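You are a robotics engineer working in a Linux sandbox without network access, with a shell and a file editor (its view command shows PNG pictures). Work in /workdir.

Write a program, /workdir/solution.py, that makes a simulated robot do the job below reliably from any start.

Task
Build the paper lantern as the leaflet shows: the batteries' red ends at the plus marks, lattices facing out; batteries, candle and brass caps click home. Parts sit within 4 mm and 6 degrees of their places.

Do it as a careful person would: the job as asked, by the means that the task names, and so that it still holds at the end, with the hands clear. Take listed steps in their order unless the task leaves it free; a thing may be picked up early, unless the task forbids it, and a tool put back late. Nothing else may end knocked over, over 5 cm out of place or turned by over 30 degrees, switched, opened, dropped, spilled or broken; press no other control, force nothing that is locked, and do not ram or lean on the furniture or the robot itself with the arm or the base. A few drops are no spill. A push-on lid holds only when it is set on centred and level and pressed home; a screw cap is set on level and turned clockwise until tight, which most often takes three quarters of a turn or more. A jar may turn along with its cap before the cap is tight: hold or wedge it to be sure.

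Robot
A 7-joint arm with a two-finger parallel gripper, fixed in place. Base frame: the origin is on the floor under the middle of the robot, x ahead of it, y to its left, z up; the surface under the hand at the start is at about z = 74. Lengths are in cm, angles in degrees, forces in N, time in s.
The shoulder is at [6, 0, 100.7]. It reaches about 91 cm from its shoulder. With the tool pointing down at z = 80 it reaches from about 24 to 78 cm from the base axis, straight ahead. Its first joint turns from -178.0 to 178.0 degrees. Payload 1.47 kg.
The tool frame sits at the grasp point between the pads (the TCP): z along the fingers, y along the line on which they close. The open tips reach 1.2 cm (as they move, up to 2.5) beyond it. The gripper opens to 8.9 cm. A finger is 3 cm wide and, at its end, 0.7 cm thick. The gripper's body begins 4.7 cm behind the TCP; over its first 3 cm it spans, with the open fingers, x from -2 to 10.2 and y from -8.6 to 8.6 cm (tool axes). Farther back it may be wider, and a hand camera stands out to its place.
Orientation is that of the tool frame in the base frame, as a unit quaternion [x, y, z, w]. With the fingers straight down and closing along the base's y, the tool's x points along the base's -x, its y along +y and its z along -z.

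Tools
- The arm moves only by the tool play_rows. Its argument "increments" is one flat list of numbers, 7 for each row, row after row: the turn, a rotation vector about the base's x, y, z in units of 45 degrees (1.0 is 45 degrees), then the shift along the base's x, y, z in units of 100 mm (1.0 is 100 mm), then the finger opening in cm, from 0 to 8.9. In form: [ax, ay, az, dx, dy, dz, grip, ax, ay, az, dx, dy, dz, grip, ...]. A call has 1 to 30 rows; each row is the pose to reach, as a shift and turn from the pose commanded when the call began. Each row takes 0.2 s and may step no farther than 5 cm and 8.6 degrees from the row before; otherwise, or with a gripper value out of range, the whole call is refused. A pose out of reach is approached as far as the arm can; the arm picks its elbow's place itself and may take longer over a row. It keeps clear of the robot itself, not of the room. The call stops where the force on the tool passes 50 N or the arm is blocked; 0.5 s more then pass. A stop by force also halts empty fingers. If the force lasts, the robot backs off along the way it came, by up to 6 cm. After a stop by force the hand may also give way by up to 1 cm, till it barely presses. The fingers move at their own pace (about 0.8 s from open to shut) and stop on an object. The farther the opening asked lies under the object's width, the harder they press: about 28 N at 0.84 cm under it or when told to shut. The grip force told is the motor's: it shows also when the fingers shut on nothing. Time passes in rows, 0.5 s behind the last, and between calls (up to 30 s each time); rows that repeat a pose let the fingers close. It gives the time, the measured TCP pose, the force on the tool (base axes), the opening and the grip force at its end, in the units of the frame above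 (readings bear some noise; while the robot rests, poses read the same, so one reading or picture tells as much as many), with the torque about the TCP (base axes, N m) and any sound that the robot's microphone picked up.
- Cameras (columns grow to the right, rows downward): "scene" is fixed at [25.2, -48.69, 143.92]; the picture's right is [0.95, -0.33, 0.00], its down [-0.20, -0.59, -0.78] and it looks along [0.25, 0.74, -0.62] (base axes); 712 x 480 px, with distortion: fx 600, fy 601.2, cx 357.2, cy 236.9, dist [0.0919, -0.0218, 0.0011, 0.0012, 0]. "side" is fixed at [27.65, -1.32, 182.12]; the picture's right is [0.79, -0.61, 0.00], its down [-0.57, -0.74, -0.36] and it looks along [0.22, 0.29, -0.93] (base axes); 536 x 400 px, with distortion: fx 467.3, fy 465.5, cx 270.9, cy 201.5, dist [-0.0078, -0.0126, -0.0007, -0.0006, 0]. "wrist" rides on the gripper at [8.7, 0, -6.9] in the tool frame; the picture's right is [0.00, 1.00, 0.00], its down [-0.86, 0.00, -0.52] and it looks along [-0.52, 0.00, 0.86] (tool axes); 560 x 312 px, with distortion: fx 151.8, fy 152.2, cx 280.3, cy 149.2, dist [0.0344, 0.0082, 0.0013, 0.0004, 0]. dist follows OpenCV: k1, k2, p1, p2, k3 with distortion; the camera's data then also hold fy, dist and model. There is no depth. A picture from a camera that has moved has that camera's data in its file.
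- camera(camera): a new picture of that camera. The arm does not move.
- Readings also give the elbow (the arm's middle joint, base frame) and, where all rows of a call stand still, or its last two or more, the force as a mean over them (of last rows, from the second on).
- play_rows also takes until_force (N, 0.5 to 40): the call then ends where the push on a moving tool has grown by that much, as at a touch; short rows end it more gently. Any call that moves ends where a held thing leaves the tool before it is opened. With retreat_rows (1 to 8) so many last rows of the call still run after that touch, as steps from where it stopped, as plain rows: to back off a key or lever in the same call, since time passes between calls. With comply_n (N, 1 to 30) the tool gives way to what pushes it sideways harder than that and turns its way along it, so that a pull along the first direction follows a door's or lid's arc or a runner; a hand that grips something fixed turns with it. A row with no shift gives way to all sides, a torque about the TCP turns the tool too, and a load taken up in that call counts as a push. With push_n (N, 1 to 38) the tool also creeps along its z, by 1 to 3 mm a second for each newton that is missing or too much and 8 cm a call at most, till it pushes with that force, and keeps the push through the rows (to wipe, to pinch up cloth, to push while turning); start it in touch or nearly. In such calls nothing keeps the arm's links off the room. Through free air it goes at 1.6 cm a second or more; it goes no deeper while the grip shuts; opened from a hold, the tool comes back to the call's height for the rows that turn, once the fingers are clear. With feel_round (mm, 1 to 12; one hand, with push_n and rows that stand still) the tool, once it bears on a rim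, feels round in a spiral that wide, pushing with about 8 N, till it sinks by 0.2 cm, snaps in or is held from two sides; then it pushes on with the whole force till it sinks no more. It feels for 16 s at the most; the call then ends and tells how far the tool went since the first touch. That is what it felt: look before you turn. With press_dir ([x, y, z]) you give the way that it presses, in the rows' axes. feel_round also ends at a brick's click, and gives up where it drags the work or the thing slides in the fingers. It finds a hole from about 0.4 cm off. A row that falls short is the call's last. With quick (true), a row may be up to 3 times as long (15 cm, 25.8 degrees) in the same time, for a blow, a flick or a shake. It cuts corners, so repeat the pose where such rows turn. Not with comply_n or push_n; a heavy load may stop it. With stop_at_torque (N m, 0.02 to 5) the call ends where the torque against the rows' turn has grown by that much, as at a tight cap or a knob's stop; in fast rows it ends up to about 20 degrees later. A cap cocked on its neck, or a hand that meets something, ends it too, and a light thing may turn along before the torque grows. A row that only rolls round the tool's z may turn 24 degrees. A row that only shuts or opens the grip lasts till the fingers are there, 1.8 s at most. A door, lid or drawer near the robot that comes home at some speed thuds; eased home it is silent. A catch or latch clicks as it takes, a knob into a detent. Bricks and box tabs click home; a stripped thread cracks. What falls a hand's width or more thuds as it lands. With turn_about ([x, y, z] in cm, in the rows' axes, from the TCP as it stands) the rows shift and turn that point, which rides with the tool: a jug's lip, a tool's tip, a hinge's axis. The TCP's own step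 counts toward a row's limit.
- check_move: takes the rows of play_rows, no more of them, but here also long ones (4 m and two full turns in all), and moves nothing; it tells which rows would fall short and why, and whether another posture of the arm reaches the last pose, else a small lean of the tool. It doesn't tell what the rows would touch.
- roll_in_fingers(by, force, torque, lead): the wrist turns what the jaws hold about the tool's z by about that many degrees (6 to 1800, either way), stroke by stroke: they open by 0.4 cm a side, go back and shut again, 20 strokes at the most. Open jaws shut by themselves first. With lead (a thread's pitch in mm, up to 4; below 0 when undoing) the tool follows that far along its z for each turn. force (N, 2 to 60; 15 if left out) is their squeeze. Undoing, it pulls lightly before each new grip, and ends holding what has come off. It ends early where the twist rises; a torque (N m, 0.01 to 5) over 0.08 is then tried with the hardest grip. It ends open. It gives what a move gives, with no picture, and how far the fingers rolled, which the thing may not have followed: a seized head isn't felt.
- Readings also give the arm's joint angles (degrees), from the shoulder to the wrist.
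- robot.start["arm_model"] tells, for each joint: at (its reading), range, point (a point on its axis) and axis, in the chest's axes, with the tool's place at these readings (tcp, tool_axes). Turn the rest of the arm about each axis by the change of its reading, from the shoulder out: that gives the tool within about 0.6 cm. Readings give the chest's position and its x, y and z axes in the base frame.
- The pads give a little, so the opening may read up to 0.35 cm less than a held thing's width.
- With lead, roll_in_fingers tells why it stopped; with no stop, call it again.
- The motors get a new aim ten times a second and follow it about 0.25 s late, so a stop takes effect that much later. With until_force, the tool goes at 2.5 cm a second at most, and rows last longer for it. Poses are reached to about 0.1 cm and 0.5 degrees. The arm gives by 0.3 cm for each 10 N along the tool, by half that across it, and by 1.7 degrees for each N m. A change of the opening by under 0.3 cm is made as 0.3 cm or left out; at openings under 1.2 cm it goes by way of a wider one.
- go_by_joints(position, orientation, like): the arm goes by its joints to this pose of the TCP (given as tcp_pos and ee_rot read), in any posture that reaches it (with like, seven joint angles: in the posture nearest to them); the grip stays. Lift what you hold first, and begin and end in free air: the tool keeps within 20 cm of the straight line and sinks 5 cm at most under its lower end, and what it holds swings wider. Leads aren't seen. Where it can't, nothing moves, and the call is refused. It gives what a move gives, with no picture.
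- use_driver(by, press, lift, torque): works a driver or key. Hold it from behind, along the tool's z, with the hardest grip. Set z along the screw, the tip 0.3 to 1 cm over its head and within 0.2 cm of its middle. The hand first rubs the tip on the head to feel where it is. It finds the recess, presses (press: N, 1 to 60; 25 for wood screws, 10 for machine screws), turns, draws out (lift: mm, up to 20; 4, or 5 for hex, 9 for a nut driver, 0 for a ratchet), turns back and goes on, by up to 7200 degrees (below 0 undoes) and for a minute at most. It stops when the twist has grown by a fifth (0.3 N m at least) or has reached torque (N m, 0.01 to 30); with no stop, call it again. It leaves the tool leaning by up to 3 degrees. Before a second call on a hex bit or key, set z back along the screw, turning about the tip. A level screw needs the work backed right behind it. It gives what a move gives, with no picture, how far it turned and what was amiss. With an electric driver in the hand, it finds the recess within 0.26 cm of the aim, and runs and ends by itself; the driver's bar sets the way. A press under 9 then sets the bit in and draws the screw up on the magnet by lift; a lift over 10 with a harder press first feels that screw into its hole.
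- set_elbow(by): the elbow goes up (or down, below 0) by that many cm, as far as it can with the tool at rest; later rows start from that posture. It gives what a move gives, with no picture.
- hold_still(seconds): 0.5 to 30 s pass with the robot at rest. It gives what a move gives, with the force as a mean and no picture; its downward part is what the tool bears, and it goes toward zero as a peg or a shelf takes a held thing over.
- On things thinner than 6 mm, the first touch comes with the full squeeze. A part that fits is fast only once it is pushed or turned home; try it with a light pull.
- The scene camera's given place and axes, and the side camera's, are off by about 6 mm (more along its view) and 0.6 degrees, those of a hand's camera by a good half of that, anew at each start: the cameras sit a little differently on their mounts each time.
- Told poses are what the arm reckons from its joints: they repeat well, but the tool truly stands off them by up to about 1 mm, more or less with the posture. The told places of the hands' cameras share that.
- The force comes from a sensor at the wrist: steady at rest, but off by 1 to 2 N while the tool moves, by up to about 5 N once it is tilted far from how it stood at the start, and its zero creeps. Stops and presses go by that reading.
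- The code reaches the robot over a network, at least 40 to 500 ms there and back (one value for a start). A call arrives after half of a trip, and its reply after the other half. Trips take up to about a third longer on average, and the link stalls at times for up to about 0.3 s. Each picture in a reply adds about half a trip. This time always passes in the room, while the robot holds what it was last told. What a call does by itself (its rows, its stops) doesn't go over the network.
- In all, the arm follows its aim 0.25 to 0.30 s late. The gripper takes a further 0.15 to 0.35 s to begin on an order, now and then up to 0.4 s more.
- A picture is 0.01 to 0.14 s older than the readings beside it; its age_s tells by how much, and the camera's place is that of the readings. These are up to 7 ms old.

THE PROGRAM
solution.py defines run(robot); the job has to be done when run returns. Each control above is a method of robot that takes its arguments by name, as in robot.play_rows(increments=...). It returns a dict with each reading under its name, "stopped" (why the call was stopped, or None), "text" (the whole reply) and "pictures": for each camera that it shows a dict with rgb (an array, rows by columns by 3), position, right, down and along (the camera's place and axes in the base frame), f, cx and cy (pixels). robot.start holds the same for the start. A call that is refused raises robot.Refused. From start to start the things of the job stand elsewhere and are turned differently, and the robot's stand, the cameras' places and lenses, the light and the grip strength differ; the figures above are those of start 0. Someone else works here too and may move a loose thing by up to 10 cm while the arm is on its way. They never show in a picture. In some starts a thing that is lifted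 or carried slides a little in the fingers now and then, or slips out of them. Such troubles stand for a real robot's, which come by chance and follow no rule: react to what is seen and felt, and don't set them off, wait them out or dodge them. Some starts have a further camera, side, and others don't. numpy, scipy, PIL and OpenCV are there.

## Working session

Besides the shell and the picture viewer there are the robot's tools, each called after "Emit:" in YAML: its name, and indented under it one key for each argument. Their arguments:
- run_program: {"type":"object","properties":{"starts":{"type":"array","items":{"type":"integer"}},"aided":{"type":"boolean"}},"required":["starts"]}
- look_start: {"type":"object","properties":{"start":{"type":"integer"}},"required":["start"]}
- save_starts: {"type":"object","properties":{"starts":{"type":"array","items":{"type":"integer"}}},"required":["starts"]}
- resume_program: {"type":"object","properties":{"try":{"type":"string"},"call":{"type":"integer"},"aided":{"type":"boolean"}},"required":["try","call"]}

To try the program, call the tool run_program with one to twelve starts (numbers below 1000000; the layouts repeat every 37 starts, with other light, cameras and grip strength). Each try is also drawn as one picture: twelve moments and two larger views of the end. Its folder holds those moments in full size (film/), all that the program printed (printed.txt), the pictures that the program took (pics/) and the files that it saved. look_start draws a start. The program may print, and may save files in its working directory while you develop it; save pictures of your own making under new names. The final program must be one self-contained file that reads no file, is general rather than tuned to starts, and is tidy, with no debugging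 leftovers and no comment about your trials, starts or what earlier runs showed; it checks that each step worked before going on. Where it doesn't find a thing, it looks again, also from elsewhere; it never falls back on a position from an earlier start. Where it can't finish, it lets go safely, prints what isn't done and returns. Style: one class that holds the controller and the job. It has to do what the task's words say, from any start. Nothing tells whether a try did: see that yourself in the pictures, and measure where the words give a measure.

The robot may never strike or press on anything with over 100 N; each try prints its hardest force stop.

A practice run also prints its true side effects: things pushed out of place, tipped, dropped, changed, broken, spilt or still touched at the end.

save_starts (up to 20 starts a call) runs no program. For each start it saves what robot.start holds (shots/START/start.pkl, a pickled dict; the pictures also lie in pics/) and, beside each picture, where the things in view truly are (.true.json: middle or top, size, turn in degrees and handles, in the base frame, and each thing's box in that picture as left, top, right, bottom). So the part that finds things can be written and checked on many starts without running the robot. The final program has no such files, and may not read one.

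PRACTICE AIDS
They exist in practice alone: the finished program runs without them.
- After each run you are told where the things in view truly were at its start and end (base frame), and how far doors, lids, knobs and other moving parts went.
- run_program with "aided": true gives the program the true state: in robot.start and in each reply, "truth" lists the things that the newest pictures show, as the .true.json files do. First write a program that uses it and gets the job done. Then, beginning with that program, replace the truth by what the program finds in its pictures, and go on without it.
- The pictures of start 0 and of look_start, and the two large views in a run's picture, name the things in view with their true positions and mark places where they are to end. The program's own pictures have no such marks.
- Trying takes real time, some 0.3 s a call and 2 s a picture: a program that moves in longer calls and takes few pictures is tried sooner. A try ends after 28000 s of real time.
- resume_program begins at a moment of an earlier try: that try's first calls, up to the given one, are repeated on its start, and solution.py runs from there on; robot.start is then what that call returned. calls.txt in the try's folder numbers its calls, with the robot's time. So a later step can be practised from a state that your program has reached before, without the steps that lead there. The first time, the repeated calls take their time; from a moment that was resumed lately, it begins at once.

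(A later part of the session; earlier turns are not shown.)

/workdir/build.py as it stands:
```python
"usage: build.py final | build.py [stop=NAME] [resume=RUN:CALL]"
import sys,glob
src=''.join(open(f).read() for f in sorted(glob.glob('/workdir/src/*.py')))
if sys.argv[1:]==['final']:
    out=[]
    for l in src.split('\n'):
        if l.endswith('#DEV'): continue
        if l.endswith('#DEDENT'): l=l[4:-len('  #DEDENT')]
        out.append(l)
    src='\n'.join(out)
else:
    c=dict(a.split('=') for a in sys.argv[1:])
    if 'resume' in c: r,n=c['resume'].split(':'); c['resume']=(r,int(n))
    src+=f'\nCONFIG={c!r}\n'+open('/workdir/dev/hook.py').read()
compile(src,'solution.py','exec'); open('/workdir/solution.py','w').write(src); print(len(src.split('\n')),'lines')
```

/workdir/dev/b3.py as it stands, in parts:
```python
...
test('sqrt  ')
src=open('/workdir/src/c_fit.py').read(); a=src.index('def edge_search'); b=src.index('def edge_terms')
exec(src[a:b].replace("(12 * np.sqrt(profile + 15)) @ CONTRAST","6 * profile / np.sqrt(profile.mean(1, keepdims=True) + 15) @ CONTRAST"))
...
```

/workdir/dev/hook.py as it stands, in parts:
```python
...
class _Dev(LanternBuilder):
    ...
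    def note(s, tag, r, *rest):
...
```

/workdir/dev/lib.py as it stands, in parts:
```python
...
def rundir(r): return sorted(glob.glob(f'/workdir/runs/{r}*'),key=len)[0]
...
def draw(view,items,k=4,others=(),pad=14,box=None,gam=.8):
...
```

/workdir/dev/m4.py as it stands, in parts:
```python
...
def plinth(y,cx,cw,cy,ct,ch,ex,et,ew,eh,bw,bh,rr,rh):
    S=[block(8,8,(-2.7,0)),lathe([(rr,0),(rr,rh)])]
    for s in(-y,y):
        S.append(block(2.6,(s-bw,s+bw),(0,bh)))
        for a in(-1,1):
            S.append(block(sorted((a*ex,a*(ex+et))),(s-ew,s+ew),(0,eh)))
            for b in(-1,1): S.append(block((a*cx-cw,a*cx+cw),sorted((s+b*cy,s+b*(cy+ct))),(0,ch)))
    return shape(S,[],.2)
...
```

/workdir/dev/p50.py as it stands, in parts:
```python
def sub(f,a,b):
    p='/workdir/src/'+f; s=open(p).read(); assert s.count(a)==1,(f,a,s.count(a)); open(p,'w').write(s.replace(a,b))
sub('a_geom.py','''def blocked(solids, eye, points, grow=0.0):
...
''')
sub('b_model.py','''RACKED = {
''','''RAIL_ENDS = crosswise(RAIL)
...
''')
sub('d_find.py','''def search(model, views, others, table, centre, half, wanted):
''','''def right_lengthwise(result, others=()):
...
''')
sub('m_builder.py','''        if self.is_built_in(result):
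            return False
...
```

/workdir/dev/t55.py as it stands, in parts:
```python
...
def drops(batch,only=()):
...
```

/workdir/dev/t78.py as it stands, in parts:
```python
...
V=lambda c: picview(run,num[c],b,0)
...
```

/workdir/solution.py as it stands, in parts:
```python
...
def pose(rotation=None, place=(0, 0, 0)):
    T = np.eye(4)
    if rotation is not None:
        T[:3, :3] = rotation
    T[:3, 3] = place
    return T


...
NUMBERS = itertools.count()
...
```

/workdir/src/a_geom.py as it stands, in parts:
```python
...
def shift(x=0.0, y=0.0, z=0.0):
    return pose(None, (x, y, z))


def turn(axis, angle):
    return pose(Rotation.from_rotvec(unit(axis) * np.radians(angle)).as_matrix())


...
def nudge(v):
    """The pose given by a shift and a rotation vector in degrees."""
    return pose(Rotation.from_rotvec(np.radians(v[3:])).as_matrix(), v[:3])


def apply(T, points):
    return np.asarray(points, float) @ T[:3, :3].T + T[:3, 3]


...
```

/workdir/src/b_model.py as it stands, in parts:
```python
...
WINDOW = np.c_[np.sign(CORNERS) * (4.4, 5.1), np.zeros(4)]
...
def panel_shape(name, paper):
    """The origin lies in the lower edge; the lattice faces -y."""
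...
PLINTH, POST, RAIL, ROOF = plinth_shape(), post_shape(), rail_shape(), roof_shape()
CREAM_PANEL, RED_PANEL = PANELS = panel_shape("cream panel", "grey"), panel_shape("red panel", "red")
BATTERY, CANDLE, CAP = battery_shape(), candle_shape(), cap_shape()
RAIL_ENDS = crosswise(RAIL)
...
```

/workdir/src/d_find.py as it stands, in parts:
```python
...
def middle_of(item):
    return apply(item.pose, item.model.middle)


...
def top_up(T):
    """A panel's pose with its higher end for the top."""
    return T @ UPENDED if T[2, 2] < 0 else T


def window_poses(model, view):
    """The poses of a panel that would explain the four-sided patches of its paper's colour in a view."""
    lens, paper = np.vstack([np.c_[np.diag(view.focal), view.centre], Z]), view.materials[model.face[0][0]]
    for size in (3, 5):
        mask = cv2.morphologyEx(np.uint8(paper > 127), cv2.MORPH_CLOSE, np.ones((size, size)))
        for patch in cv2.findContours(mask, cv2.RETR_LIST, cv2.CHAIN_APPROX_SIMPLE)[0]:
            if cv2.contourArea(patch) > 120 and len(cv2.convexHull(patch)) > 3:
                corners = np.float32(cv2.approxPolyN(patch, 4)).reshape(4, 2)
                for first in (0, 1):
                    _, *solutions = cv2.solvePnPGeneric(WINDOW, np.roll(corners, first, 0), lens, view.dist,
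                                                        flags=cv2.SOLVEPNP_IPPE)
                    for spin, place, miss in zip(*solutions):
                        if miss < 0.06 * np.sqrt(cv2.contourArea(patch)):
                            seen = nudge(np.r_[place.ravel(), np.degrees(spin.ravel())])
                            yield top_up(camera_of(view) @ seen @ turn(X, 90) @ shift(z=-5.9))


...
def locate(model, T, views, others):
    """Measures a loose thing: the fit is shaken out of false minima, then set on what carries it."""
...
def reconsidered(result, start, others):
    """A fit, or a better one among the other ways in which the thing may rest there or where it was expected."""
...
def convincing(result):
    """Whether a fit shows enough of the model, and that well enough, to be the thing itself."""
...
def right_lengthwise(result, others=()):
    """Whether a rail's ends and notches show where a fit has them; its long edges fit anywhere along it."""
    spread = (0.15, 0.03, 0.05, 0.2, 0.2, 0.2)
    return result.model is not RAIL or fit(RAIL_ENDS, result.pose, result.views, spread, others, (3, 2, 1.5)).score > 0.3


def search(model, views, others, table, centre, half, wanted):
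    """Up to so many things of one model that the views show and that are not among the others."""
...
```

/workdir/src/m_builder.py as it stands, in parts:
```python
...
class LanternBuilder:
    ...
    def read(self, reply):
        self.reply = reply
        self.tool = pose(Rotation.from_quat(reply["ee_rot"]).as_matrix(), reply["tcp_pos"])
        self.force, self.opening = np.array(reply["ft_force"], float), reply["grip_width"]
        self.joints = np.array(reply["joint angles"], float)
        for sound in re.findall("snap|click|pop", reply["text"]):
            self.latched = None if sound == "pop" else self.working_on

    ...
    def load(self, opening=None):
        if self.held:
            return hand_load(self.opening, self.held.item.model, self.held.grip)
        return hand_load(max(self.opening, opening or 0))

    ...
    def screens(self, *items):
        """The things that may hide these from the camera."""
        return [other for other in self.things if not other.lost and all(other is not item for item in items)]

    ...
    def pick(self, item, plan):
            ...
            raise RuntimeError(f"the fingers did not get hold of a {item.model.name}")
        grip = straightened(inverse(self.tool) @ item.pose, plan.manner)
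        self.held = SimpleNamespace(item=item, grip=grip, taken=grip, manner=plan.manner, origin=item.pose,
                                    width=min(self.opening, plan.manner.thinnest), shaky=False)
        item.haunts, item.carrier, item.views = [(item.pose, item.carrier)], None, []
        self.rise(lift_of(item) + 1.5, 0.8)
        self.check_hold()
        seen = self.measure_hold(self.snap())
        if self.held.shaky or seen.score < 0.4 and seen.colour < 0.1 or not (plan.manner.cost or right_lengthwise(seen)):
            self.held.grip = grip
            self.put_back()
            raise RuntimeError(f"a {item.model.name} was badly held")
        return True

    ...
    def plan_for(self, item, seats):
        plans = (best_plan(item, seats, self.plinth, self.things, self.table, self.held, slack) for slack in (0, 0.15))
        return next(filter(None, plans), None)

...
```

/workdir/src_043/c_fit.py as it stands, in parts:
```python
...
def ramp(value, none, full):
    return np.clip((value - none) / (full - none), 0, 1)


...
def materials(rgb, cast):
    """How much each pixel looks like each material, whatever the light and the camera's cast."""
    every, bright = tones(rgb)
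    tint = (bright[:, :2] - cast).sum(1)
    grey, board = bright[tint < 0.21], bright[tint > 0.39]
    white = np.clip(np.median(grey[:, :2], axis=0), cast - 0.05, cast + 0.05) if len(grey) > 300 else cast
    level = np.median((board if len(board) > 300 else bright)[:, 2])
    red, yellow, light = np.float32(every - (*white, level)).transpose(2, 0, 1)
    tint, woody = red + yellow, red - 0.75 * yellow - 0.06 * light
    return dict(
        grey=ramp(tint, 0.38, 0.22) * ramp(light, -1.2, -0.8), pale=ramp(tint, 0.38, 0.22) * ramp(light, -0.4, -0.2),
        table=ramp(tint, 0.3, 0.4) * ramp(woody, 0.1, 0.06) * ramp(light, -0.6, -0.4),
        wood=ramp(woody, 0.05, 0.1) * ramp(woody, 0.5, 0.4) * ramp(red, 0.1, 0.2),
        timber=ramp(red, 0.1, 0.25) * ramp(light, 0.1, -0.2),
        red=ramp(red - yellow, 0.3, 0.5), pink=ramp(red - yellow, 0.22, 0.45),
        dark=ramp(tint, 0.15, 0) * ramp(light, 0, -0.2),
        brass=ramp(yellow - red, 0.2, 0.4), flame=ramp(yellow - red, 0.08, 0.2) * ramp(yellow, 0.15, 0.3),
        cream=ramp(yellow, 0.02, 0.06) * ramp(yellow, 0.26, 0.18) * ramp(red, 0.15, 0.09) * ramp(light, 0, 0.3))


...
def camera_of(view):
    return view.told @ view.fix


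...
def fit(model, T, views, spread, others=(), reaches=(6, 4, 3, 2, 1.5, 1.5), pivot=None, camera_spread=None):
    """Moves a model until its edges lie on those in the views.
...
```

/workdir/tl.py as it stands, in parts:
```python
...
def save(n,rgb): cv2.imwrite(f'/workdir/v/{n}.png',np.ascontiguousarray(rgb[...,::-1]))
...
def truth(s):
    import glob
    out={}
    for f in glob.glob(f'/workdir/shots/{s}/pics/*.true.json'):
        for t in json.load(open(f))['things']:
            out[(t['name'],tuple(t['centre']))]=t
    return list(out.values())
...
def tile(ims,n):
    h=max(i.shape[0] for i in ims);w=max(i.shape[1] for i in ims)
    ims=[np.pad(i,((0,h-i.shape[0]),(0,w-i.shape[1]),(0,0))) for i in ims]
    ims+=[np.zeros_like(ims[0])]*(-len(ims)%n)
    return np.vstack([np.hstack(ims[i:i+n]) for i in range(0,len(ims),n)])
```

```bash
cd /workdir && cat dev/hook.py
```

```text
# ================================================================ DEV ONLY
import pickle as _pk, time as _tm, os as _os, json as _js, traceback as _tb, io as _io
np.set_printoptions(precision=2, suppress=True, linewidth=220)
def vec(T): return np.r_[T[:3,3],np.degrees(Rotation.from_matrix(T[:3,:3]).as_rotvec())]
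_NAMED = {m.name: m for m, _ in STOCK}
_NAMED.update({f'{n}#{k}': w for n, ws in WAYS.items() for k, w in enumerate(ws)})
_TRUE = {'battery': 'lantern battery', 'post': 'grooved post', 'rail': 'top rail', 'roof': 'lantern roof', 'plinth': 'lantern plinth', 'lantern': 'lantern plinth', 'cream panel': 'cream lattice panel', 'red panel': 'red lattice panel'}
_IDS = {id(v): k for k, v in _NAMED.items()}
def _pic(path):
    p = _js.load(open(path + '.json')); p['rgb'] = cv2.imread(path + '.png')[..., ::-1].copy(); return p
def _view(meta):
    if '/pics/' in meta['path']:
        import glob; want = meta['tool'][:3, 3] + meta['tool'][:3, :3] @ CAMERA_PLACE
        meta['path'] = min(glob.glob(_os.path.dirname(meta['path']) + '/*wrist.json'), key=lambda f: np.linalg.norm(_js.load(open(f))['position'] - want))[:-5]
    v = make_view(_pic(meta['path']), meta['tool'], meta['opening'], meta.get('cast', np.array([.18, .23]))); v.cast = meta.get('cast', np.array([.18, .23])); v.fix = meta['fix']; v.path = meta['path']; return v
def _meta(v): return dict(path=v.path, tool=v.tool, opening=v.opening, fix=v.fix, cast=v.cast)
class _P(_pk.Pickler):
    def persistent_id(s, o):
        if id(o) in _IDS: return _IDS[id(o)]
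        if isinstance(o, SimpleNamespace) and hasattr(o, 'smooth'): return _pk.dumps(_meta(o)).hex()
class _U(_pk.Unpickler):
    cache = {}
    def persistent_load(s, k):
        if k in _NAMED: return _NAMED[k]
        if k not in s.cache: s.cache[k] = _view(_pk.loads(bytes.fromhex(k)))
        return s.cache[k]
class _Robot:
    def __init__(s, r, n=0): s.r = r; s.n = n; s.start = r.start; s.Refused = r.Refused; s.f = open('calls.log', 'w', buffering=1); s.truth = []; s.tf = open('truth.log', 'w', buffering=1)
    def __getattr__(s, name):
        def call(**kw):
            d = getattr(s.r, name)(**kw); s.n += 1
            if name == 'camera' and d.get('truth') is not None:
                s.truth = d['truth']['things'] if isinstance(d['truth'], dict) else d['truth']
                print(s.n, _js.dumps([[t['name'], t.get('centre'), t.get('yaw'), t.get('tilt')] for t in s.truth]), file=s.tf)
            inc = kw.get('increments'); o = {k: v for k, v in kw.items() if k != 'increments'}
            extra = [l for l in d['text'].split('\n') if l.split(':')[0] not in ('time', 'tcp_pos', 'ee_rot', 'ft_force', 'ft_torque', 'grip_width', 'finger_force', 'joint angles', 'elbow', 'chest position', 'chest axes', "joints allow a turn about the tool's z of")]
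            print(s.n, d.get('time'), name, f'{len(inc)//7}r g{inc[-1]:.1f}' if inc else '', o or '', d.get('tcp_pos'), 'F', d.get('ft_force'), 'T', d.get('ft_torque'), 'w', d.get('grip_width'), d.get('finger_force'), np.round(d.get('joint angles', [])).astype(int).tolist(), ' | '.join(extra)[:260] if name != 'camera' else '', file=s.f)
            return d
        return call
class _Dev(LanternBuilder):
    def seen(s, v, picture):
        if True:
            v.cast = np.median(s.casts, 0)
            _os.makedirs('mine', exist_ok=True); v.path = f'{_os.getcwd()}/mine/{s.robot.n:03d}_wrist'; p = dict(picture)
            cv2.imwrite(v.path + '.png', np.asarray(p.pop('rgb'))[..., 2::-1]); _js.dump({k: np.asarray(x).tolist() for k, x in p.items()}, open(v.path + '.json', 'w'))
    def note(s, tag, r, *rest):
        head = f'{s.robot.n} {s.reply["time"]:.0f}s {tag}'
        if r is not None:
            s.k += 1; head += f' #{s.k} {r.model.name} s{r.score:.2f} c{r.colour:.2f} n{r.seen:.0f} at{apply(r.pose, r.model.middle)}'
            name = _TRUE.get(r.model.name); mid = apply(r.pose, (r.model.corners.min(0) + r.model.corners.max(0)) / 2 if r.model is POST else r.model.middle)
            near = min([t for t in s.robot.truth if t['name'] == name], key=lambda t: np.linalg.norm(mid - t['centre']), default=None)
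            if near:
                e = mid - near['centre']; lw = r.pose[:3, 2 if r.model is BATTERY else 0]
                head += f' err{e} yaw{(bearing(lw) - near["yaw"] + 45) % 90 - 45:.0f} t{near["tilt"]}'
            _pk.dump(dict(k=s.k, n=s.robot.n, tag=tag, model=r.model.name, pose=r.pose, views=[_meta(v) for v in r.views], things=[(t.model.name, t.pose, t.lost) for t in s.things]), s.fits); s.fits.flush()
        print(head, *rest, file=s.log)
        if tag.isupper() and s.shown < 6: s.shown += 1; print(head[:60], *rest[:1])
    def checkpoint(s, name):
        with open(f'ck_{s.robot.n}.pkl', 'wb') as f: _P(f).dump({k: v for k, v in s.__dict__.items() if k not in ('robot', 'log', 'fits', 'reply', 'base', 'shown')})
        s.note('--- ' + name, None, f'cpu {_tm.process_time():.0f}')
        if name == CONFIG.get('stop'): raise SystemExit
        if CONFIG.get('collect'):
            out = []
            for t in sorted([t for t in s.things if t.carrier is None and not is_large(t.model)], key=lambda t: bearing(middle_of(t) - SHOULDER)):
                vs = []
                try:
                    for k in range(3): vs.append(s.look_at(middle_of(t), 15 + t.model.radius / 2, earlier=vs))
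                except RuntimeError as e: s.note('TROUBLE', None, e)
                out.append((t, vs))
            with open('collect.pkl', 'wb') as f: _P(f).dump((s.things, s.table, out))
            raise SystemExit
class _Drop(_Dev):
    "practice: lets panels fall on their way"
    def mount(s, plan):
        item = s.held.item
        if getattr(item, 'drops', 0):
            item.drops -= 1; item.haunts.insert(0, (s.plinth.pose @ plan.seat.pose, None))
            goal = moved(s.plinth.pose @ plan.goal @ inverse(s.held.grip), plan.rise * Z)
            rows = route(s.place_about_axis(), to_polar(goal), s.load(), room_of(s.others()))
            ok = [k for k, T in enumerate(rows) if np.linalg.norm((T - s.plinth.pose)[:2, 3]) > 11] or [0]
            far = [k for k in ok if np.linalg.norm((rows[k] - s.tool)[:2, 3]) > 3]
            k = int(s.rng.choice(far if far and s.rng.random() < .8 else ok)); s.play(rows[:k + 1]); s.set_fingers(3); s.note('dropping', None, k, len(rows), s.tool[:3, 3])
            s.reply['text'] += 'left the tool'; s.check_hold()
        return _Dev.mount(s, plan)
    def build(s):
        if s.plinth is None: s.survey()
        s.rng = np.random.default_rng(int(abs(s.plinth.pose[0, 3]) * 1000)); steps = s.steps
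        s.steps = steps[2:3]; _Dev.build(s); s.steps = steps
        for name, seats in steps[3:5]:
            for item in sorted([t for t in s.things if t.model is seats[0].model], key=lambda t: -reach_to(middle_of(t))):
                item.__dict__.setdefault('drops', 1 + (s.rng.random() < .4))
                while item.carrier is not s.plinth and item.failures < 4:
                    s.checkpoint(name)
                    try: s.fetch(item, [seat for seat in seats if seat.part is None])
                    except RuntimeError as e:
                        s.note('trouble', None, e)
                        if s.held: raise
                        if 'no way to take' in str(e) or 'not found' in str(e): item.failures += 1
                s.note('result', None, name, item.carrier is s.plinth)
class _DropAny(_Dev):
    "practice: lets parts other than panels fall on their way"
    def mount(s, plan):
        item = s.held.item
        if not hasattr(s, 'rng'): s.rng = np.random.default_rng(int(abs(s.plinth.pose[0, 3]) * 1000))
        if s.rng.random() < dict(battery=.25, candle=.4, post=.2, rail=.25, cap=.15, roof=.6).get(item.model.name, 0) * (getattr(item, 'drops', 0) < 1):
            item.drops = 1; item.haunts.insert(0, (s.plinth.pose @ plan.seat.pose, None))
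            goal = moved(s.plinth.pose @ plan.goal @ inverse(s.held.grip), plan.rise * Z)
            rows = route(s.place_about_axis(), to_polar(goal), s.load(), room_of(s.others()))
            k = int(s.rng.integers(len(rows) - 1)); s.play(rows[:k + 1]); s.set_fingers(s.opening + 1.5); s.note('dropping', None, item.model.name, k, len(rows), s.tool[:3, 3], round(np.linalg.norm((s.tool - s.plinth.pose)[:2, 3])))
            s.reply['text'] += 'left the tool'; s.shown = 9; s.check_hold()
        return _Dev.mount(s, plan)
class _DropCap(_Dev):
    "practice: lets caps fall beside the lantern"
    def mount(s, plan):
        item = s.held.item
        if not hasattr(s, 'rng'): s.rng = np.random.default_rng(int(abs(s.plinth.pose[0, 3]) * 1000))
        if item.model is CAP and not getattr(item, 'drops', 0) and s.rng.random() < .6:
            item.drops = 1; item.haunts.insert(0, (s.plinth.pose @ plan.seat.pose, None))
            goal = moved(s.plinth.pose @ plan.goal @ inverse(s.held.grip), plan.rise * Z)
            off = plan.seat.pose[:3, 3] * (1, 1, 0); k = int(s.rng.integers(2)); off[k] = np.sign(off[k]) * s.rng.uniform(9, 10); off[1 - k] *= s.rng.uniform(0, 1.2)
            by = s.plinth.pose[:3, :3] @ (off - plan.seat.pose[:3, 3] * (1, 1, 0))
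            s.travel(moved(goal, by)); s.set_fingers(s.opening + 1.5); s.note('dropping', None, item.model.name, off, s.tool[:3, 3])
            s.reply['text'] += 'left the tool'; s.shown = 9; s.check_hold()
        return _Dev.mount(s, plan)
def run(robot):
    global NUMBERS
    n = 0
    if CONFIG.get('resume'): n = CONFIG['resume'][1]
    b = {1: _Drop, 2: _DropAny, 3: _DropCap}.get(int(CONFIG.get('drop', 0)), _Dev)(_Robot(robot, n)); b.k = b.shown = 0; b.base = n; b.log = open('log.txt', 'w', buffering=1); b.fits = open('fits.pkl', 'wb')
    if n:
        b.__dict__.update(_U(open(f'/workdir/runs/{CONFIG["resume"][0]}/ck_{n}.pkl', 'rb')).load()); NUMBERS = itertools.count(1000 + n * 10)
    try: b.run(); b.note('END', None, f'cpu {_tm.process_time():.0f}')
    except SystemExit: pass
    except Exception: print(_tb.format_exc()[-900:]); print(_tb.format_exc(), file=b.log)
```

```bash
cd /workdir && cat dev/t55.py; echo; cat dev/t54.py | head -30
```

```text
"views + paper masks after a practice drop"
exec(open('/workdir/dev/t16.py').read())
import json,os
def drops(batch,only=()):
  for d in sorted(glob.glob(f'/workdir/runs/{batch}_*')):
    run=d.split('/')[-1]; T=[(int(l.split(' ',1)[0]),json.loads(l.split(' ',1)[1])) for l in open(d+'/truth.log')]
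    L=open(d+'/log.txt').read().split('\n'); s=run.split('start')[1]
    for i,l in enumerate(L):
        if ' dropping ' not in l: continue
        n=int(l.split()[0]); name=[x for x in L[:i] if ' plan ' in x][-1].split()[3]
        if only and f'{s}:{n}' not in only: continue
        before={tuple(x[1]) for m,t in T if m<n for x in t if name in x[0]}
        new=[x[1:] for m,t in T if n<m<n+40 for x in t if name in x[0] and tuple(x[1]) not in before]
        if not new or not os.path.exists(f'{d}/ck_{n}.pkl'): continue
        b=ck(run,n); item=[t for t in b.things if t.lost and t.model.name.startswith(name)][-1]
        views=[]
        for m,t in T:
            if n<m<n+16:
                p=_pic(f'{d}/mine/{m:03d}_wrist'); v=make_view(p,np.eye(4),3,np.median(b.casts,0)); v.tool=v.told@inverse(b.camera); v.fix=b.fix; views.append(v)
        if views: yield f'{s}:{n}',b,item,views[:5],new[0]
if sys.argv[0].endswith('t55.py'):
  ims=[]
  for tag,b,item,views,new in drops(sys.argv[1],sys.argv[2:]):
    for v in views[:3]:
        c=project(v,np.array([new[0]]))[0]; lo=np.clip(c-(60,60),0,(440,192)).astype(int); sl=np.s_[lo[1]:lo[1]+120,lo[0]:lo[0]+120]
        a=up(v.smooth[sl].clip(0,255).astype(np.uint8),2); cv2.putText(a,tag,(3,16),0,.55,(255,255,255),2)
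        ims+=[a,up(np.dstack([v.materials['timber'][sl],v.materials[item.model.face[0][0]][sl],v.materials['wood'][sl]]),2)]
  save('t1',tile(ims,6))

"offline: search for dropped panels in the pictures taken after each drop"
exec(open('/workdir/dev/t16.py').read())
import json,os
ims=[]
for d in sorted(glob.glob(f'/workdir/runs/{sys.argv[1]}_*')):
    run=d.split('/')[-1]; T=[(int(l.split(' ',1)[0]),json.loads(l.split(' ',1)[1])) for l in open(d+'/truth.log')]
    L=open(d+'/log.txt').read().split('\n')
    for i,l in enumerate(L):
        if ' dropping ' not in l: continue
        n=int(l.split()[0]); name=[x for x in L[:i] if ' plan ' in x][-1].split()[3]
        if len(sys.argv)>2 and f'{run[-2:]}:{n}' not in sys.argv[2:]: continue
        before={tuple(x[1]) for m,t in T if m<n for x in t if name in x[0]}
        new=[x[1:] for m,t in T if n<m<n+40 for x in t if name in x[0] and tuple(x[1]) not in before]
        if not new or not os.path.exists(f'{d}/ck_{n}.pkl'): continue
        b=ck(run,n); item=[t for t in b.things if t.lost and t.model.name.startswith(name)][-1]; oth=b.screens()
        views=[]
        for m,t in T:
            if n<m<n+16:
                p=_pic(f'{d}/mine/{m:03d}_wrist'); v=make_view(p,np.eye(4),3,np.median(b.casts,0)); v.tool=v.told@inverse(b.camera); v.fix=b.fix; views.append(v)
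        views=views[:5]
        if not views: continue
        t0=time.time(); r=search(item.model,views,oth,b.table,middle_of(item),30,1)
        if r: r=faced_right(r[0],oth)
        print(run[-2:],n,name,len(views),new[0],r and f's{r.score:.2f} c{r.colour:.2f} err{middle_of(r)-new[0][0]} tilt{angle_between(r.pose[:3,2],Z):.0f} {np.array(getattr(r,"bars",[]))*10}',f'{time.time()-t0:.0f}s',flush=True)
        v=max(views,key=lambda v:unit(new[0][0]-v.told[:3,3])@v.told[:3,2]/np.linalg.norm(new[0][0]-v.told[:3,3])**.3); c=project(v,np.array([new[0][0]]))[0]; lo=np.clip(c-(65,65),0,(430,182)).astype(int)
        im=draw(v,[(item.model,r.pose if r else item.pose)],2.2,oth,box=(*lo,*(lo+130))); cv2.putText(im,f'{run[-2:]}:{n}',(3,16),0,.55,(255,255,255),2); ims.append(im)
save('t1',tile(ims,5))
```

```bash
cd /workdir && cat > dev/p51.py <<'EOF'
def sub(f,a,b):
    p='/workdir/src/'+f; s=open(p).read(); assert s.count(a)==1,(f,a,s.count(a)); open(p,'w').write(s.replace(a,b))
sub('d_find.py','''    spread = (0.15, 0.03, 0.05, 0.2, 0.2, 0.2)
    return result.model is not RAIL or fit(RAIL_ENDS, result.pose, result.views, spread, others, (3, 2, 1.5)).score > 0.3
''','''    if result.model is not RAIL:
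        return True
    return fit(RAIL_ENDS, result.pose, result.views, (0.15, 0.03, 0.05, 0.2, 0.2, 0.2), others, (3, 2, 1.5)).score > 0.3
''')
sub('m_builder.py','''        if self.held.shaky or seen.score < 0.4 and seen.colour < 0.1 or not (plan.manner.cost or right_lengthwise(seen)):
''','''        off_centre = not plan.manner.cost and not right_lengthwise(seen)
        if self.held.shaky or off_centre or seen.score < 0.4 and seen.colour < 0.1:
''')
sub('c_fit.py','''        table=ramp(tint, 0.3, 0.4)''','''        paper=ramp(tint, 0.54, 0.3) * ramp(light, -1.3, -0.9),
        table=ramp(tint, 0.3, 0.4)''')
sub('b_model.py','''panel_shape("cream panel", "grey")''','''panel_shape("cream panel", "paper")''')
sub('d_find.py','''    for size in (3, 5):
        mask = cv2.morphologyEx(np.uint8(paper > 127), cv2.MORPH_CLOSE, np.ones((size, size)))
''','''    for size, least in ((3, 127), (5, 127), (3, 245), (5, 245)):
        mask = cv2.morphologyEx(np.uint8(paper > least), cv2.MORPH_CLOSE, np.ones((size, size)))
''')
EOF
python dev/p51.py && python dev/t78.py && cat > dev/t80.py <<'EOF'
"cream panel search: old paper material against new"
exec(open('/workdir/dev/t55.py').read())
import time
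new_wp=window_poses
def old_wp(model, view):
    lens, paper = np.vstack([np.c_[np.diag(view.focal), view.centre], Z]), view.materials[model.face[0][0]]
    for size in (3, 5):
        mask = cv2.morphologyEx(np.uint8(paper > 127), cv2.MORPH_CLOSE, np.ones((size, size)))
        for patch in cv2.findContours(mask, cv2.RETR_LIST, cv2.CHAIN_APPROX_SIMPLE)[0]:
            if cv2.contourArea(patch) > 120 and len(cv2.convexHull(patch)) > 3:
                corners = np.float32(cv2.approxPolyN(patch, 4)).reshape(4, 2)
                for first in (0, 1):
                    _, *solutions = cv2.solvePnPGeneric(WINDOW, np.roll(corners, first, 0), lens, view.dist, flags=cv2.SOLVEPNP_IPPE)
                    for spin, place, miss in zip(*solutions):
                        if miss < 0.06 * np.sqrt(cv2.contourArea(patch)):
                            seen = nudge(np.r_[place.ravel(), np.degrees(spin.ravel())])
                            yield top_up(camera_of(view) @ seen @ turn(X, 90) @ shift(z=-5.9))
def mode(new):
    global window_poses
    window_poses=new_wp if new else old_wp
    CREAM_PANEL.face[0]=('paper' if new else 'grey',CREAM_PANEL.face[0][1])
for tag,b,item,views,new in drops(sys.argv[1]):
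    oth=b.screens(); line=f'{tag} {item.model.name[:3]} t{new[2]} '
    for m in (0,1):
        mode(m); t0=time.time()
        r=search(CREAM_PANEL,views[:3],oth,b.table,middle_of(item),22,1)
        line+=' | '+(f's{r[0].score:.2f} c{r[0].colour:.2f} e{np.linalg.norm(middle_of(r[0])-new[0]):.1f}' if r else '-')+f' {time.time()-t0:.0f}s'
    print(line,flush=True)
EOF
(timeout 560 python dev/t80.py 034 > /tmp/a.txt & timeout 560 python dev/t80.py 035 > /tmp/b.txt; wait); cat /tmp/a.txt /tmp/b.txt
```

```text
cal 0.5250667507069843 [-0.06  0.14 -0.34 -0.04  0.15 -0.35] [0.17 0.22]
[46.57 10.86 80.24] [ 0.2   0.   -0.98 -0.98 -0.02 -0.21 -0.02  1.   -0.  ] 0.5100216332447312 0.8863277198862447 0.46654014177602865 True
307_wrist colour 0.84 agree 0.59 nearest proposal 11.5
311_wrist colour 0.99 agree 0.55 nearest proposal 0.7
313_wrist colour 0.93 agree 0.55 nearest proposal 15.6
315_wrist colour 0.88 agree 0.44 nearest proposal 25.2
322_wrist colour 0.87 agree 0.5 nearest proposal 26.8
324_wrist colour 0.73 agree 0.37 nearest proposal 31.5
336_wrist colour 0.69 agree 0.43 nearest proposal 25.4
338_wrist colour 0.92 agree 0.49 nearest proposal 8.9
83:106 cre t8  | - 2s | - 2s
83:227 cre t5  | - 0s | - 0s
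83:342 red t0  | s0.50 c1.00 e3.3 4s | s0.54 c1.00 e3.0 4s
83:361 red t90  | - 0s | - 0s
84:109 cre t127  | - 2s | - 2s
85:113 cre t0  | - 1s | - 1s
85:128 cre t13  | - 0s | - 0s
85:163 cre t4  | - 0s | - 0s
85:277 red t77  | - 0s | - 0s
85:305 red t4  | - 2s | - 2s
86:118 cre t77  | s0.61 c0.92 e0.1 2s | s0.61 c0.92 e0.1 3s
88:151 cre t90  | - 1s | - 2s
88:265 cre t65  | - 2s | s0.61 c0.83 e21.3 3s
88:281 red t90  | s0.69 c1.00 e19.2 3s | s0.69 c1.00 e19.2 3s
83:130 cre t76  | s0.58 c0.99 e0.2 2s | s0.58 c0.99 e0.2 2s
83:159 cre t28  | - 0s | - 1s
83:221 red t91  | - 2s | - 2s
83:252 red t87  | - 2s | - 3s
83:294 red t119  | - 0s | - 0s
84:109 cre t81  | - 3s | - 3s
84:207 cre t17  | s0.63 c1.00 e0.3 2s | s0.63 c1.00 e0.3 3s
84:247 red t16  | - 1s | - 2s
84:268 red t91  | - 2s | - 2s
84:302 red t90  | - 3s | - 3s
85:113 cre t0  | - 2s | - 3s
85:128 cre t8  | s0.64 c0.85 e8.0 1s | s0.64 c0.85 e8.0 2s
85:187 cre t90  | s0.68 c0.96 e0.1 3s | s0.68 c0.96 e0.1 3s
85:215 red t95  | - 3s | - 4s
85:249 red t90  | - 2s | - 3s
85:284 red t90  | - 1s | - 1s
86:118 cre t90  | s0.62 c0.96 e0.0 2s | s0.62 c0.96 e0.0 2s
86:150 cre t90  | - 0s | - 1s
86:196 cre t90  | - 1s | s0.48 c1.00 e86.2 1s
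86:310 red t79  | - 2s | - 2s
86:340 red t85  | - 1s | - 1s
87:121 cre t106  | s0.75 c1.00 e0.1 2s | s0.75 c1.00 e0.1 2s
87:159 cre t90  | - 0s | - 0s
87:261 red t69  | - 2s | s0.64 c0.79 e14.8 2s
87:297 red t90  | - 1s | - 1s
87:2631 red t90  | - 2s | - 2s
88:110 cre t90  | - 1s | - 2s
88:232 cre t90  | - 1s | - 1s
88:276 red t78  | - 0s | - 0s
88:308 red t92  | - 1s | - 1s
89:122 cre t8  | - 0s | - 0s
89:281 red t90  | - 2s | - 2s
89:314 red t90  | - 1s | - 1s
89:377 red t90  | - 1s | - 1s
90:108 cre t101  | s0.67 c0.93 e0.1 2s | s0.68 c0.93 e0.1 2s
90:137 cre t15  | - 2s | - 2s
90:237 red t90  | s0.76 c1.00 e21.0 2s | - 2s
90:266 red t87  | s0.51 c0.89 e9.1 2s | s0.51 c0.90 e9.1 2s
```

```bash
cd /workdir && cat > dev/t81.py <<'EOF'
exec(open('/workdir/dev/t55.py').read())
ims=[]
for batch,only in (('034',['88:265','83:342','88:281']),('035',['86:196','87:261','85:128','90:266'])):
  for tag,b,item,views,new in drops(batch,only):
    oth=b.screens(); r=search(CREAM_PANEL,views[:3],oth,b.table,middle_of(item),22,1)[0]
    run=f'{batch}_start{tag.split(":")[0]}'; n=int(tag.split(':')[1])
    T=[(int(l.split(' ',1)[0]),json.loads(l.split(' ',1)[1])) for l in open(rundir(run)+'/truth.log')]
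    cre={tuple(x[1]) for m,t in T if n<m<n+40 for x in t if 'cream' in x[0]}
    print(tag,middle_of(r),round(r.worth,2),'nearest true cream',min([np.linalg.norm(middle_of(r)-c) for c in cre] or [99]).__round__(1))
    for v in r.views[:2]: ims.append(draw(v,[(CREAM_PANEL,r.pose)],230,oth,pad=25))
save('t1',tile(ims,6))
EOF
python dev/t81.py
```

```text
83:342 [30.61 51.43 83.2 ] 0.54 nearest true cream 15.9
88:265 [48.89 17.87 77.  ] 0.53 nearest true cream 0.0
88:281 [48.99 17.92 76.95] 0.69 nearest true cream 0.1
85:128 [49.73 47.43 76.83] 0.57 nearest true cream 0.1
86:196 [43.06 52.62 78.08] 0.48 nearest true cream 4.4
87:261 [25.84 57.86 80.25] 0.54 nearest true cream 0.1
90:266 [15.53 53.71 77.35] 0.48 nearest true cream 0.1
```

View /workdir/v/t1.png

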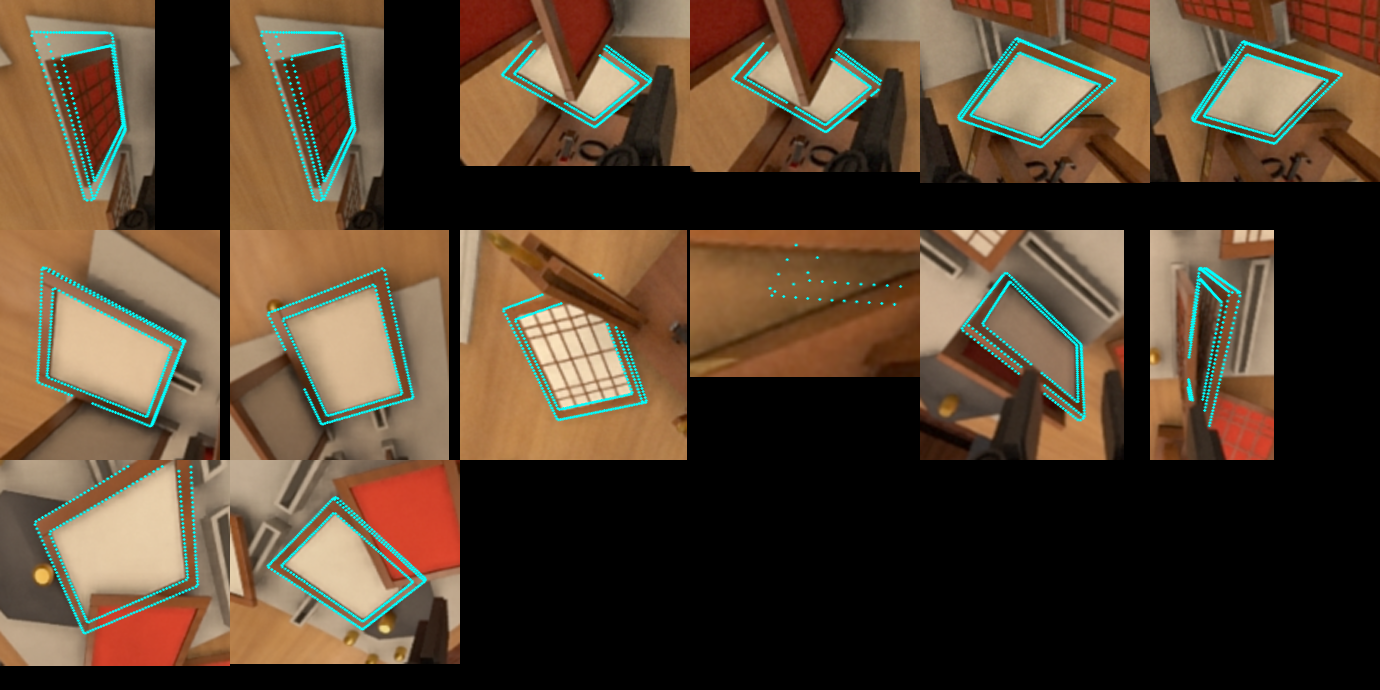

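```bash
cd /workdir && cat > dev/t82.py <<'EOF'
exec(open('/workdir/dev/t78.py').read())
P=pickle.load(open('/tmp/p115.pkl','rb')); m=item.model; c=apply(P,m.middle)
for cs in ((271,273),(271,273,275),[k for k in calls if 275<k<300][:7]):
    vs=[V(k) for k in cs]
    r=search(m,vs,others,b.table,c,22 if len(cs)<4 else 75,1)
    print(cs,[(round(x.score,2),round(x.colour,2),round(x.worth,2),(middle_of(x)-c).round(1)) for x in r])
    if r:
        x=reconsidered(locate(m,r[0].pose,vs[:3],others),r[0],others); print('  again',round(x.worth,2),convincing(x),middle_of(x)-c)
        item.pose=x.pose; item.lost=False
        seats=[s for n,ss in b.steps if n=='cream panels' for s in ss if s.part is None]
        p=b.plan_for(item,seats); print('  plan',p and (p.seat and p.seat.key,round(p.cost,1)))
        item.lost=True
EOF
python dev/t82.py; ls dev/t77.py && cat dev/t77.py
```

```text
(271, 273) [(np.float64(0.55), np.float64(0.96), np.float64(0.54), array([-0.2,  0.1, -0.2]))]
  again 0.54 True [-0.17  0.01 -0.14]
  plan (None, np.float64(6.4))
(271, 273, 275) [(np.float64(0.52), np.float64(0.88), np.float64(0.47), array([-0.2,  0. , -0.2]))]
  again 0.48 True [-0.21  0.09 -0.23]
  plan (None, np.float64(6.4))
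[277, 279, 281, 283, 285, 287, 289] []
dev/t77.py
exec(open('/workdir/dev/lib.py').read())
ims=[]
for run,n in (('038_start56',381),('041_start93',368),('036_start93',412),('038_start51',356)):
    d=next(d for d in fits(run).values() if d['n']==n and d['tag']=='hold'); v=_view(dict(d['views'][0]))
    ims.append(draw(v,[(RAIL,d['pose'])],2,box=(160,0,400,260)))
save('t1',tile(ims,4))
```

```bash
cd /workdir && python - <<'EOF'
p='dev/hook.py'; s=open(p).read()
s=s.replace('''def run(robot):
    global NUMBERS''','''class _Shift(_Dev):
    "practice: takes rails off centre, as if they had been moved after the last look"
    def relocate(s, item, views, afresh=False):
        ok = _Dev.relocate(s, item, views, afresh)
        if not hasattr(s, 'rng'): s.rng = np.random.default_rng(int(abs(s.plinth.pose[0, 3]) * 1000))
        if ok and afresh and item.model is RAIL and item is s.working_on and item.carrier is None and not getattr(item, 'drops', 0) and not s.held:
            item.drops = 1; by = s.rng.choice([-6.5, -4, -2, 1.2, 3, 6.5]); item.pose = item.pose @ shift(by); item.skip = True; s.note('shifting', None, by)
        elif not afresh and getattr(item, 'skip', False): item.skip = False; item.pose = item.before; return True
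        item.before = item.pose
        return ok
def run(robot):
    global NUMBERS''').replace('3: _DropCap}','3: _DropCap, 4: _Shift}')
open(p,'w').write(s)
EOF
grep -h -- '--- lower rails' runs/042_start99/log.txt runs/041_start100/log.txt | head; python build.py resume=042_start99:$(grep -m1 -- '--- lower rails' runs/042_start99/log.txt | cut -d' ' -f1) drop=4; tail -3 solution.py | cut -c1-100; grep CONFIG= solution.py
```

```text
316 623s --- lower rails cpu 45
351 679s --- lower rails cpu 51
370 818s --- lower rails cpu 50
408 889s --- lower rails cpu 57
2598 lines
    try: b.run(); b.note('END', None, f'cpu {_tm.process_time():.0f}')
    except SystemExit: pass
    except Exception: print(_tb.format_exc()[-900:]); print(_tb.format_exc(), file=b.log)
CONFIG={'resume': ('042_start99', 316), 'drop': '4'}
```

Emit:
resume_program:
  try: "042_start99"
  call: 316
  aided: true

```text
start 99: the program ran to its end; ended at 1248 s after 366 calls; force stops 0; side effects: none; picture: runs/044_start99/film.png
truly, at the start (base frame, cm): lantern plinth middle [45.1, 30.8, 76.0], turned 166.0 degrees; grooved post middle [68.6, 22.6, 83.0], turned -51.0 degrees; grooved post middle [72.7, 17.6, 83.0], turned -51.0 degrees; grooved post middle [76.8, 12.6, 83.0], turned -51.0 degrees; grooved post middle [81.0, 7.6, 83.0], turned -51.0 degrees; cream lattice panel middle [21.7, 60.3, 80.7], turned -46.0 degrees; red lattice panel middle [31.8, 50.0, 80.7], turned -46.0 degrees; cream lattice panel middle [26.7, 65.2, 80.7], turned -46.0 degrees; red lattice panel middle [36.8, 54.9, 80.7], turned -46.0 degrees; top rail middle [55.5, 6.4, 75.4], turned -51.0 degrees; top rail middle [59.4, 9.5, 75.4], turned -51.0 degrees; top rail middle [63.3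, 12.7, 75.4], turned -51.0 degrees; top rail middle [67.1, 15.9, 75.4], turned -51.0 degrees; lantern roof middle [24.2, 42.8, 77.1], turned -46.0 degrees; lantern battery middle [72.1, 6.2, 75.5], turned -151.0 degrees; lantern battery middle [69.6, -1.8, 75.9], turned -51.0 degrees
truly, at the end (base frame, cm): lantern plinth middle [45.1, 30.8, 76.0], turned 166.0 degrees; grooved post middle [52.4, 35.2, 83.0], turned 166.0 degrees; grooved post middle [40.7, 38.1, 83.0], turned -104.0 degrees; grooved post middle [49.5, 23.5, 83.0], turned 76.0 degrees; grooved post middle [37.8, 26.4, 83.0], turned -14.0 degrees; cream lattice panel middle [43.7, 25.0, 82.7], turned -14.0 degrees; red lattice panel middle [50.9, 29.3, 82.7], turned 76.0 degrees; cream lattice panel middle [46.6, 36.6, 82.7], turned 166.0 degrees; red lattice panel middle [39.3, 32.3, 82.7], turned -104.0 degrees; top rail middle [43.7, 25.0, 89.4], turned -14.0 degrees; top rail middle [46.6, 36.6, 89.4], turned 166.0 degrees; top rail middle [39.3, 32.2, 89.4], turned -104.0 degrees; top rail middle [51.0, 29.3, 89.4], turned -104.0 degrees; lantern roof middle [45.1, 30.7, 91.7], turned -104.0 degrees; lantern battery middle [45.9, 34.1, 77.9], turned 166.0 degrees; lantern battery middle [44.4, 27.4, 78.0], turned 166.0 degrees
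348 671s TROUBLE a rail was badly held
354 679s REJECTED #115 rail s0.50 c0.90 n1496 at[57.21 12.17
364 696s TROUBLE a rail was badly held
368 702s REJECTED #118 rail s0.52 c0.86 n896 at[53.62  8.45 
399 754s REJECTED #129 rail s0.54 c0.89 n1070 at[57.15 12.11
445 831s TROUBLE a rail was badly held
The lantern is built.
```

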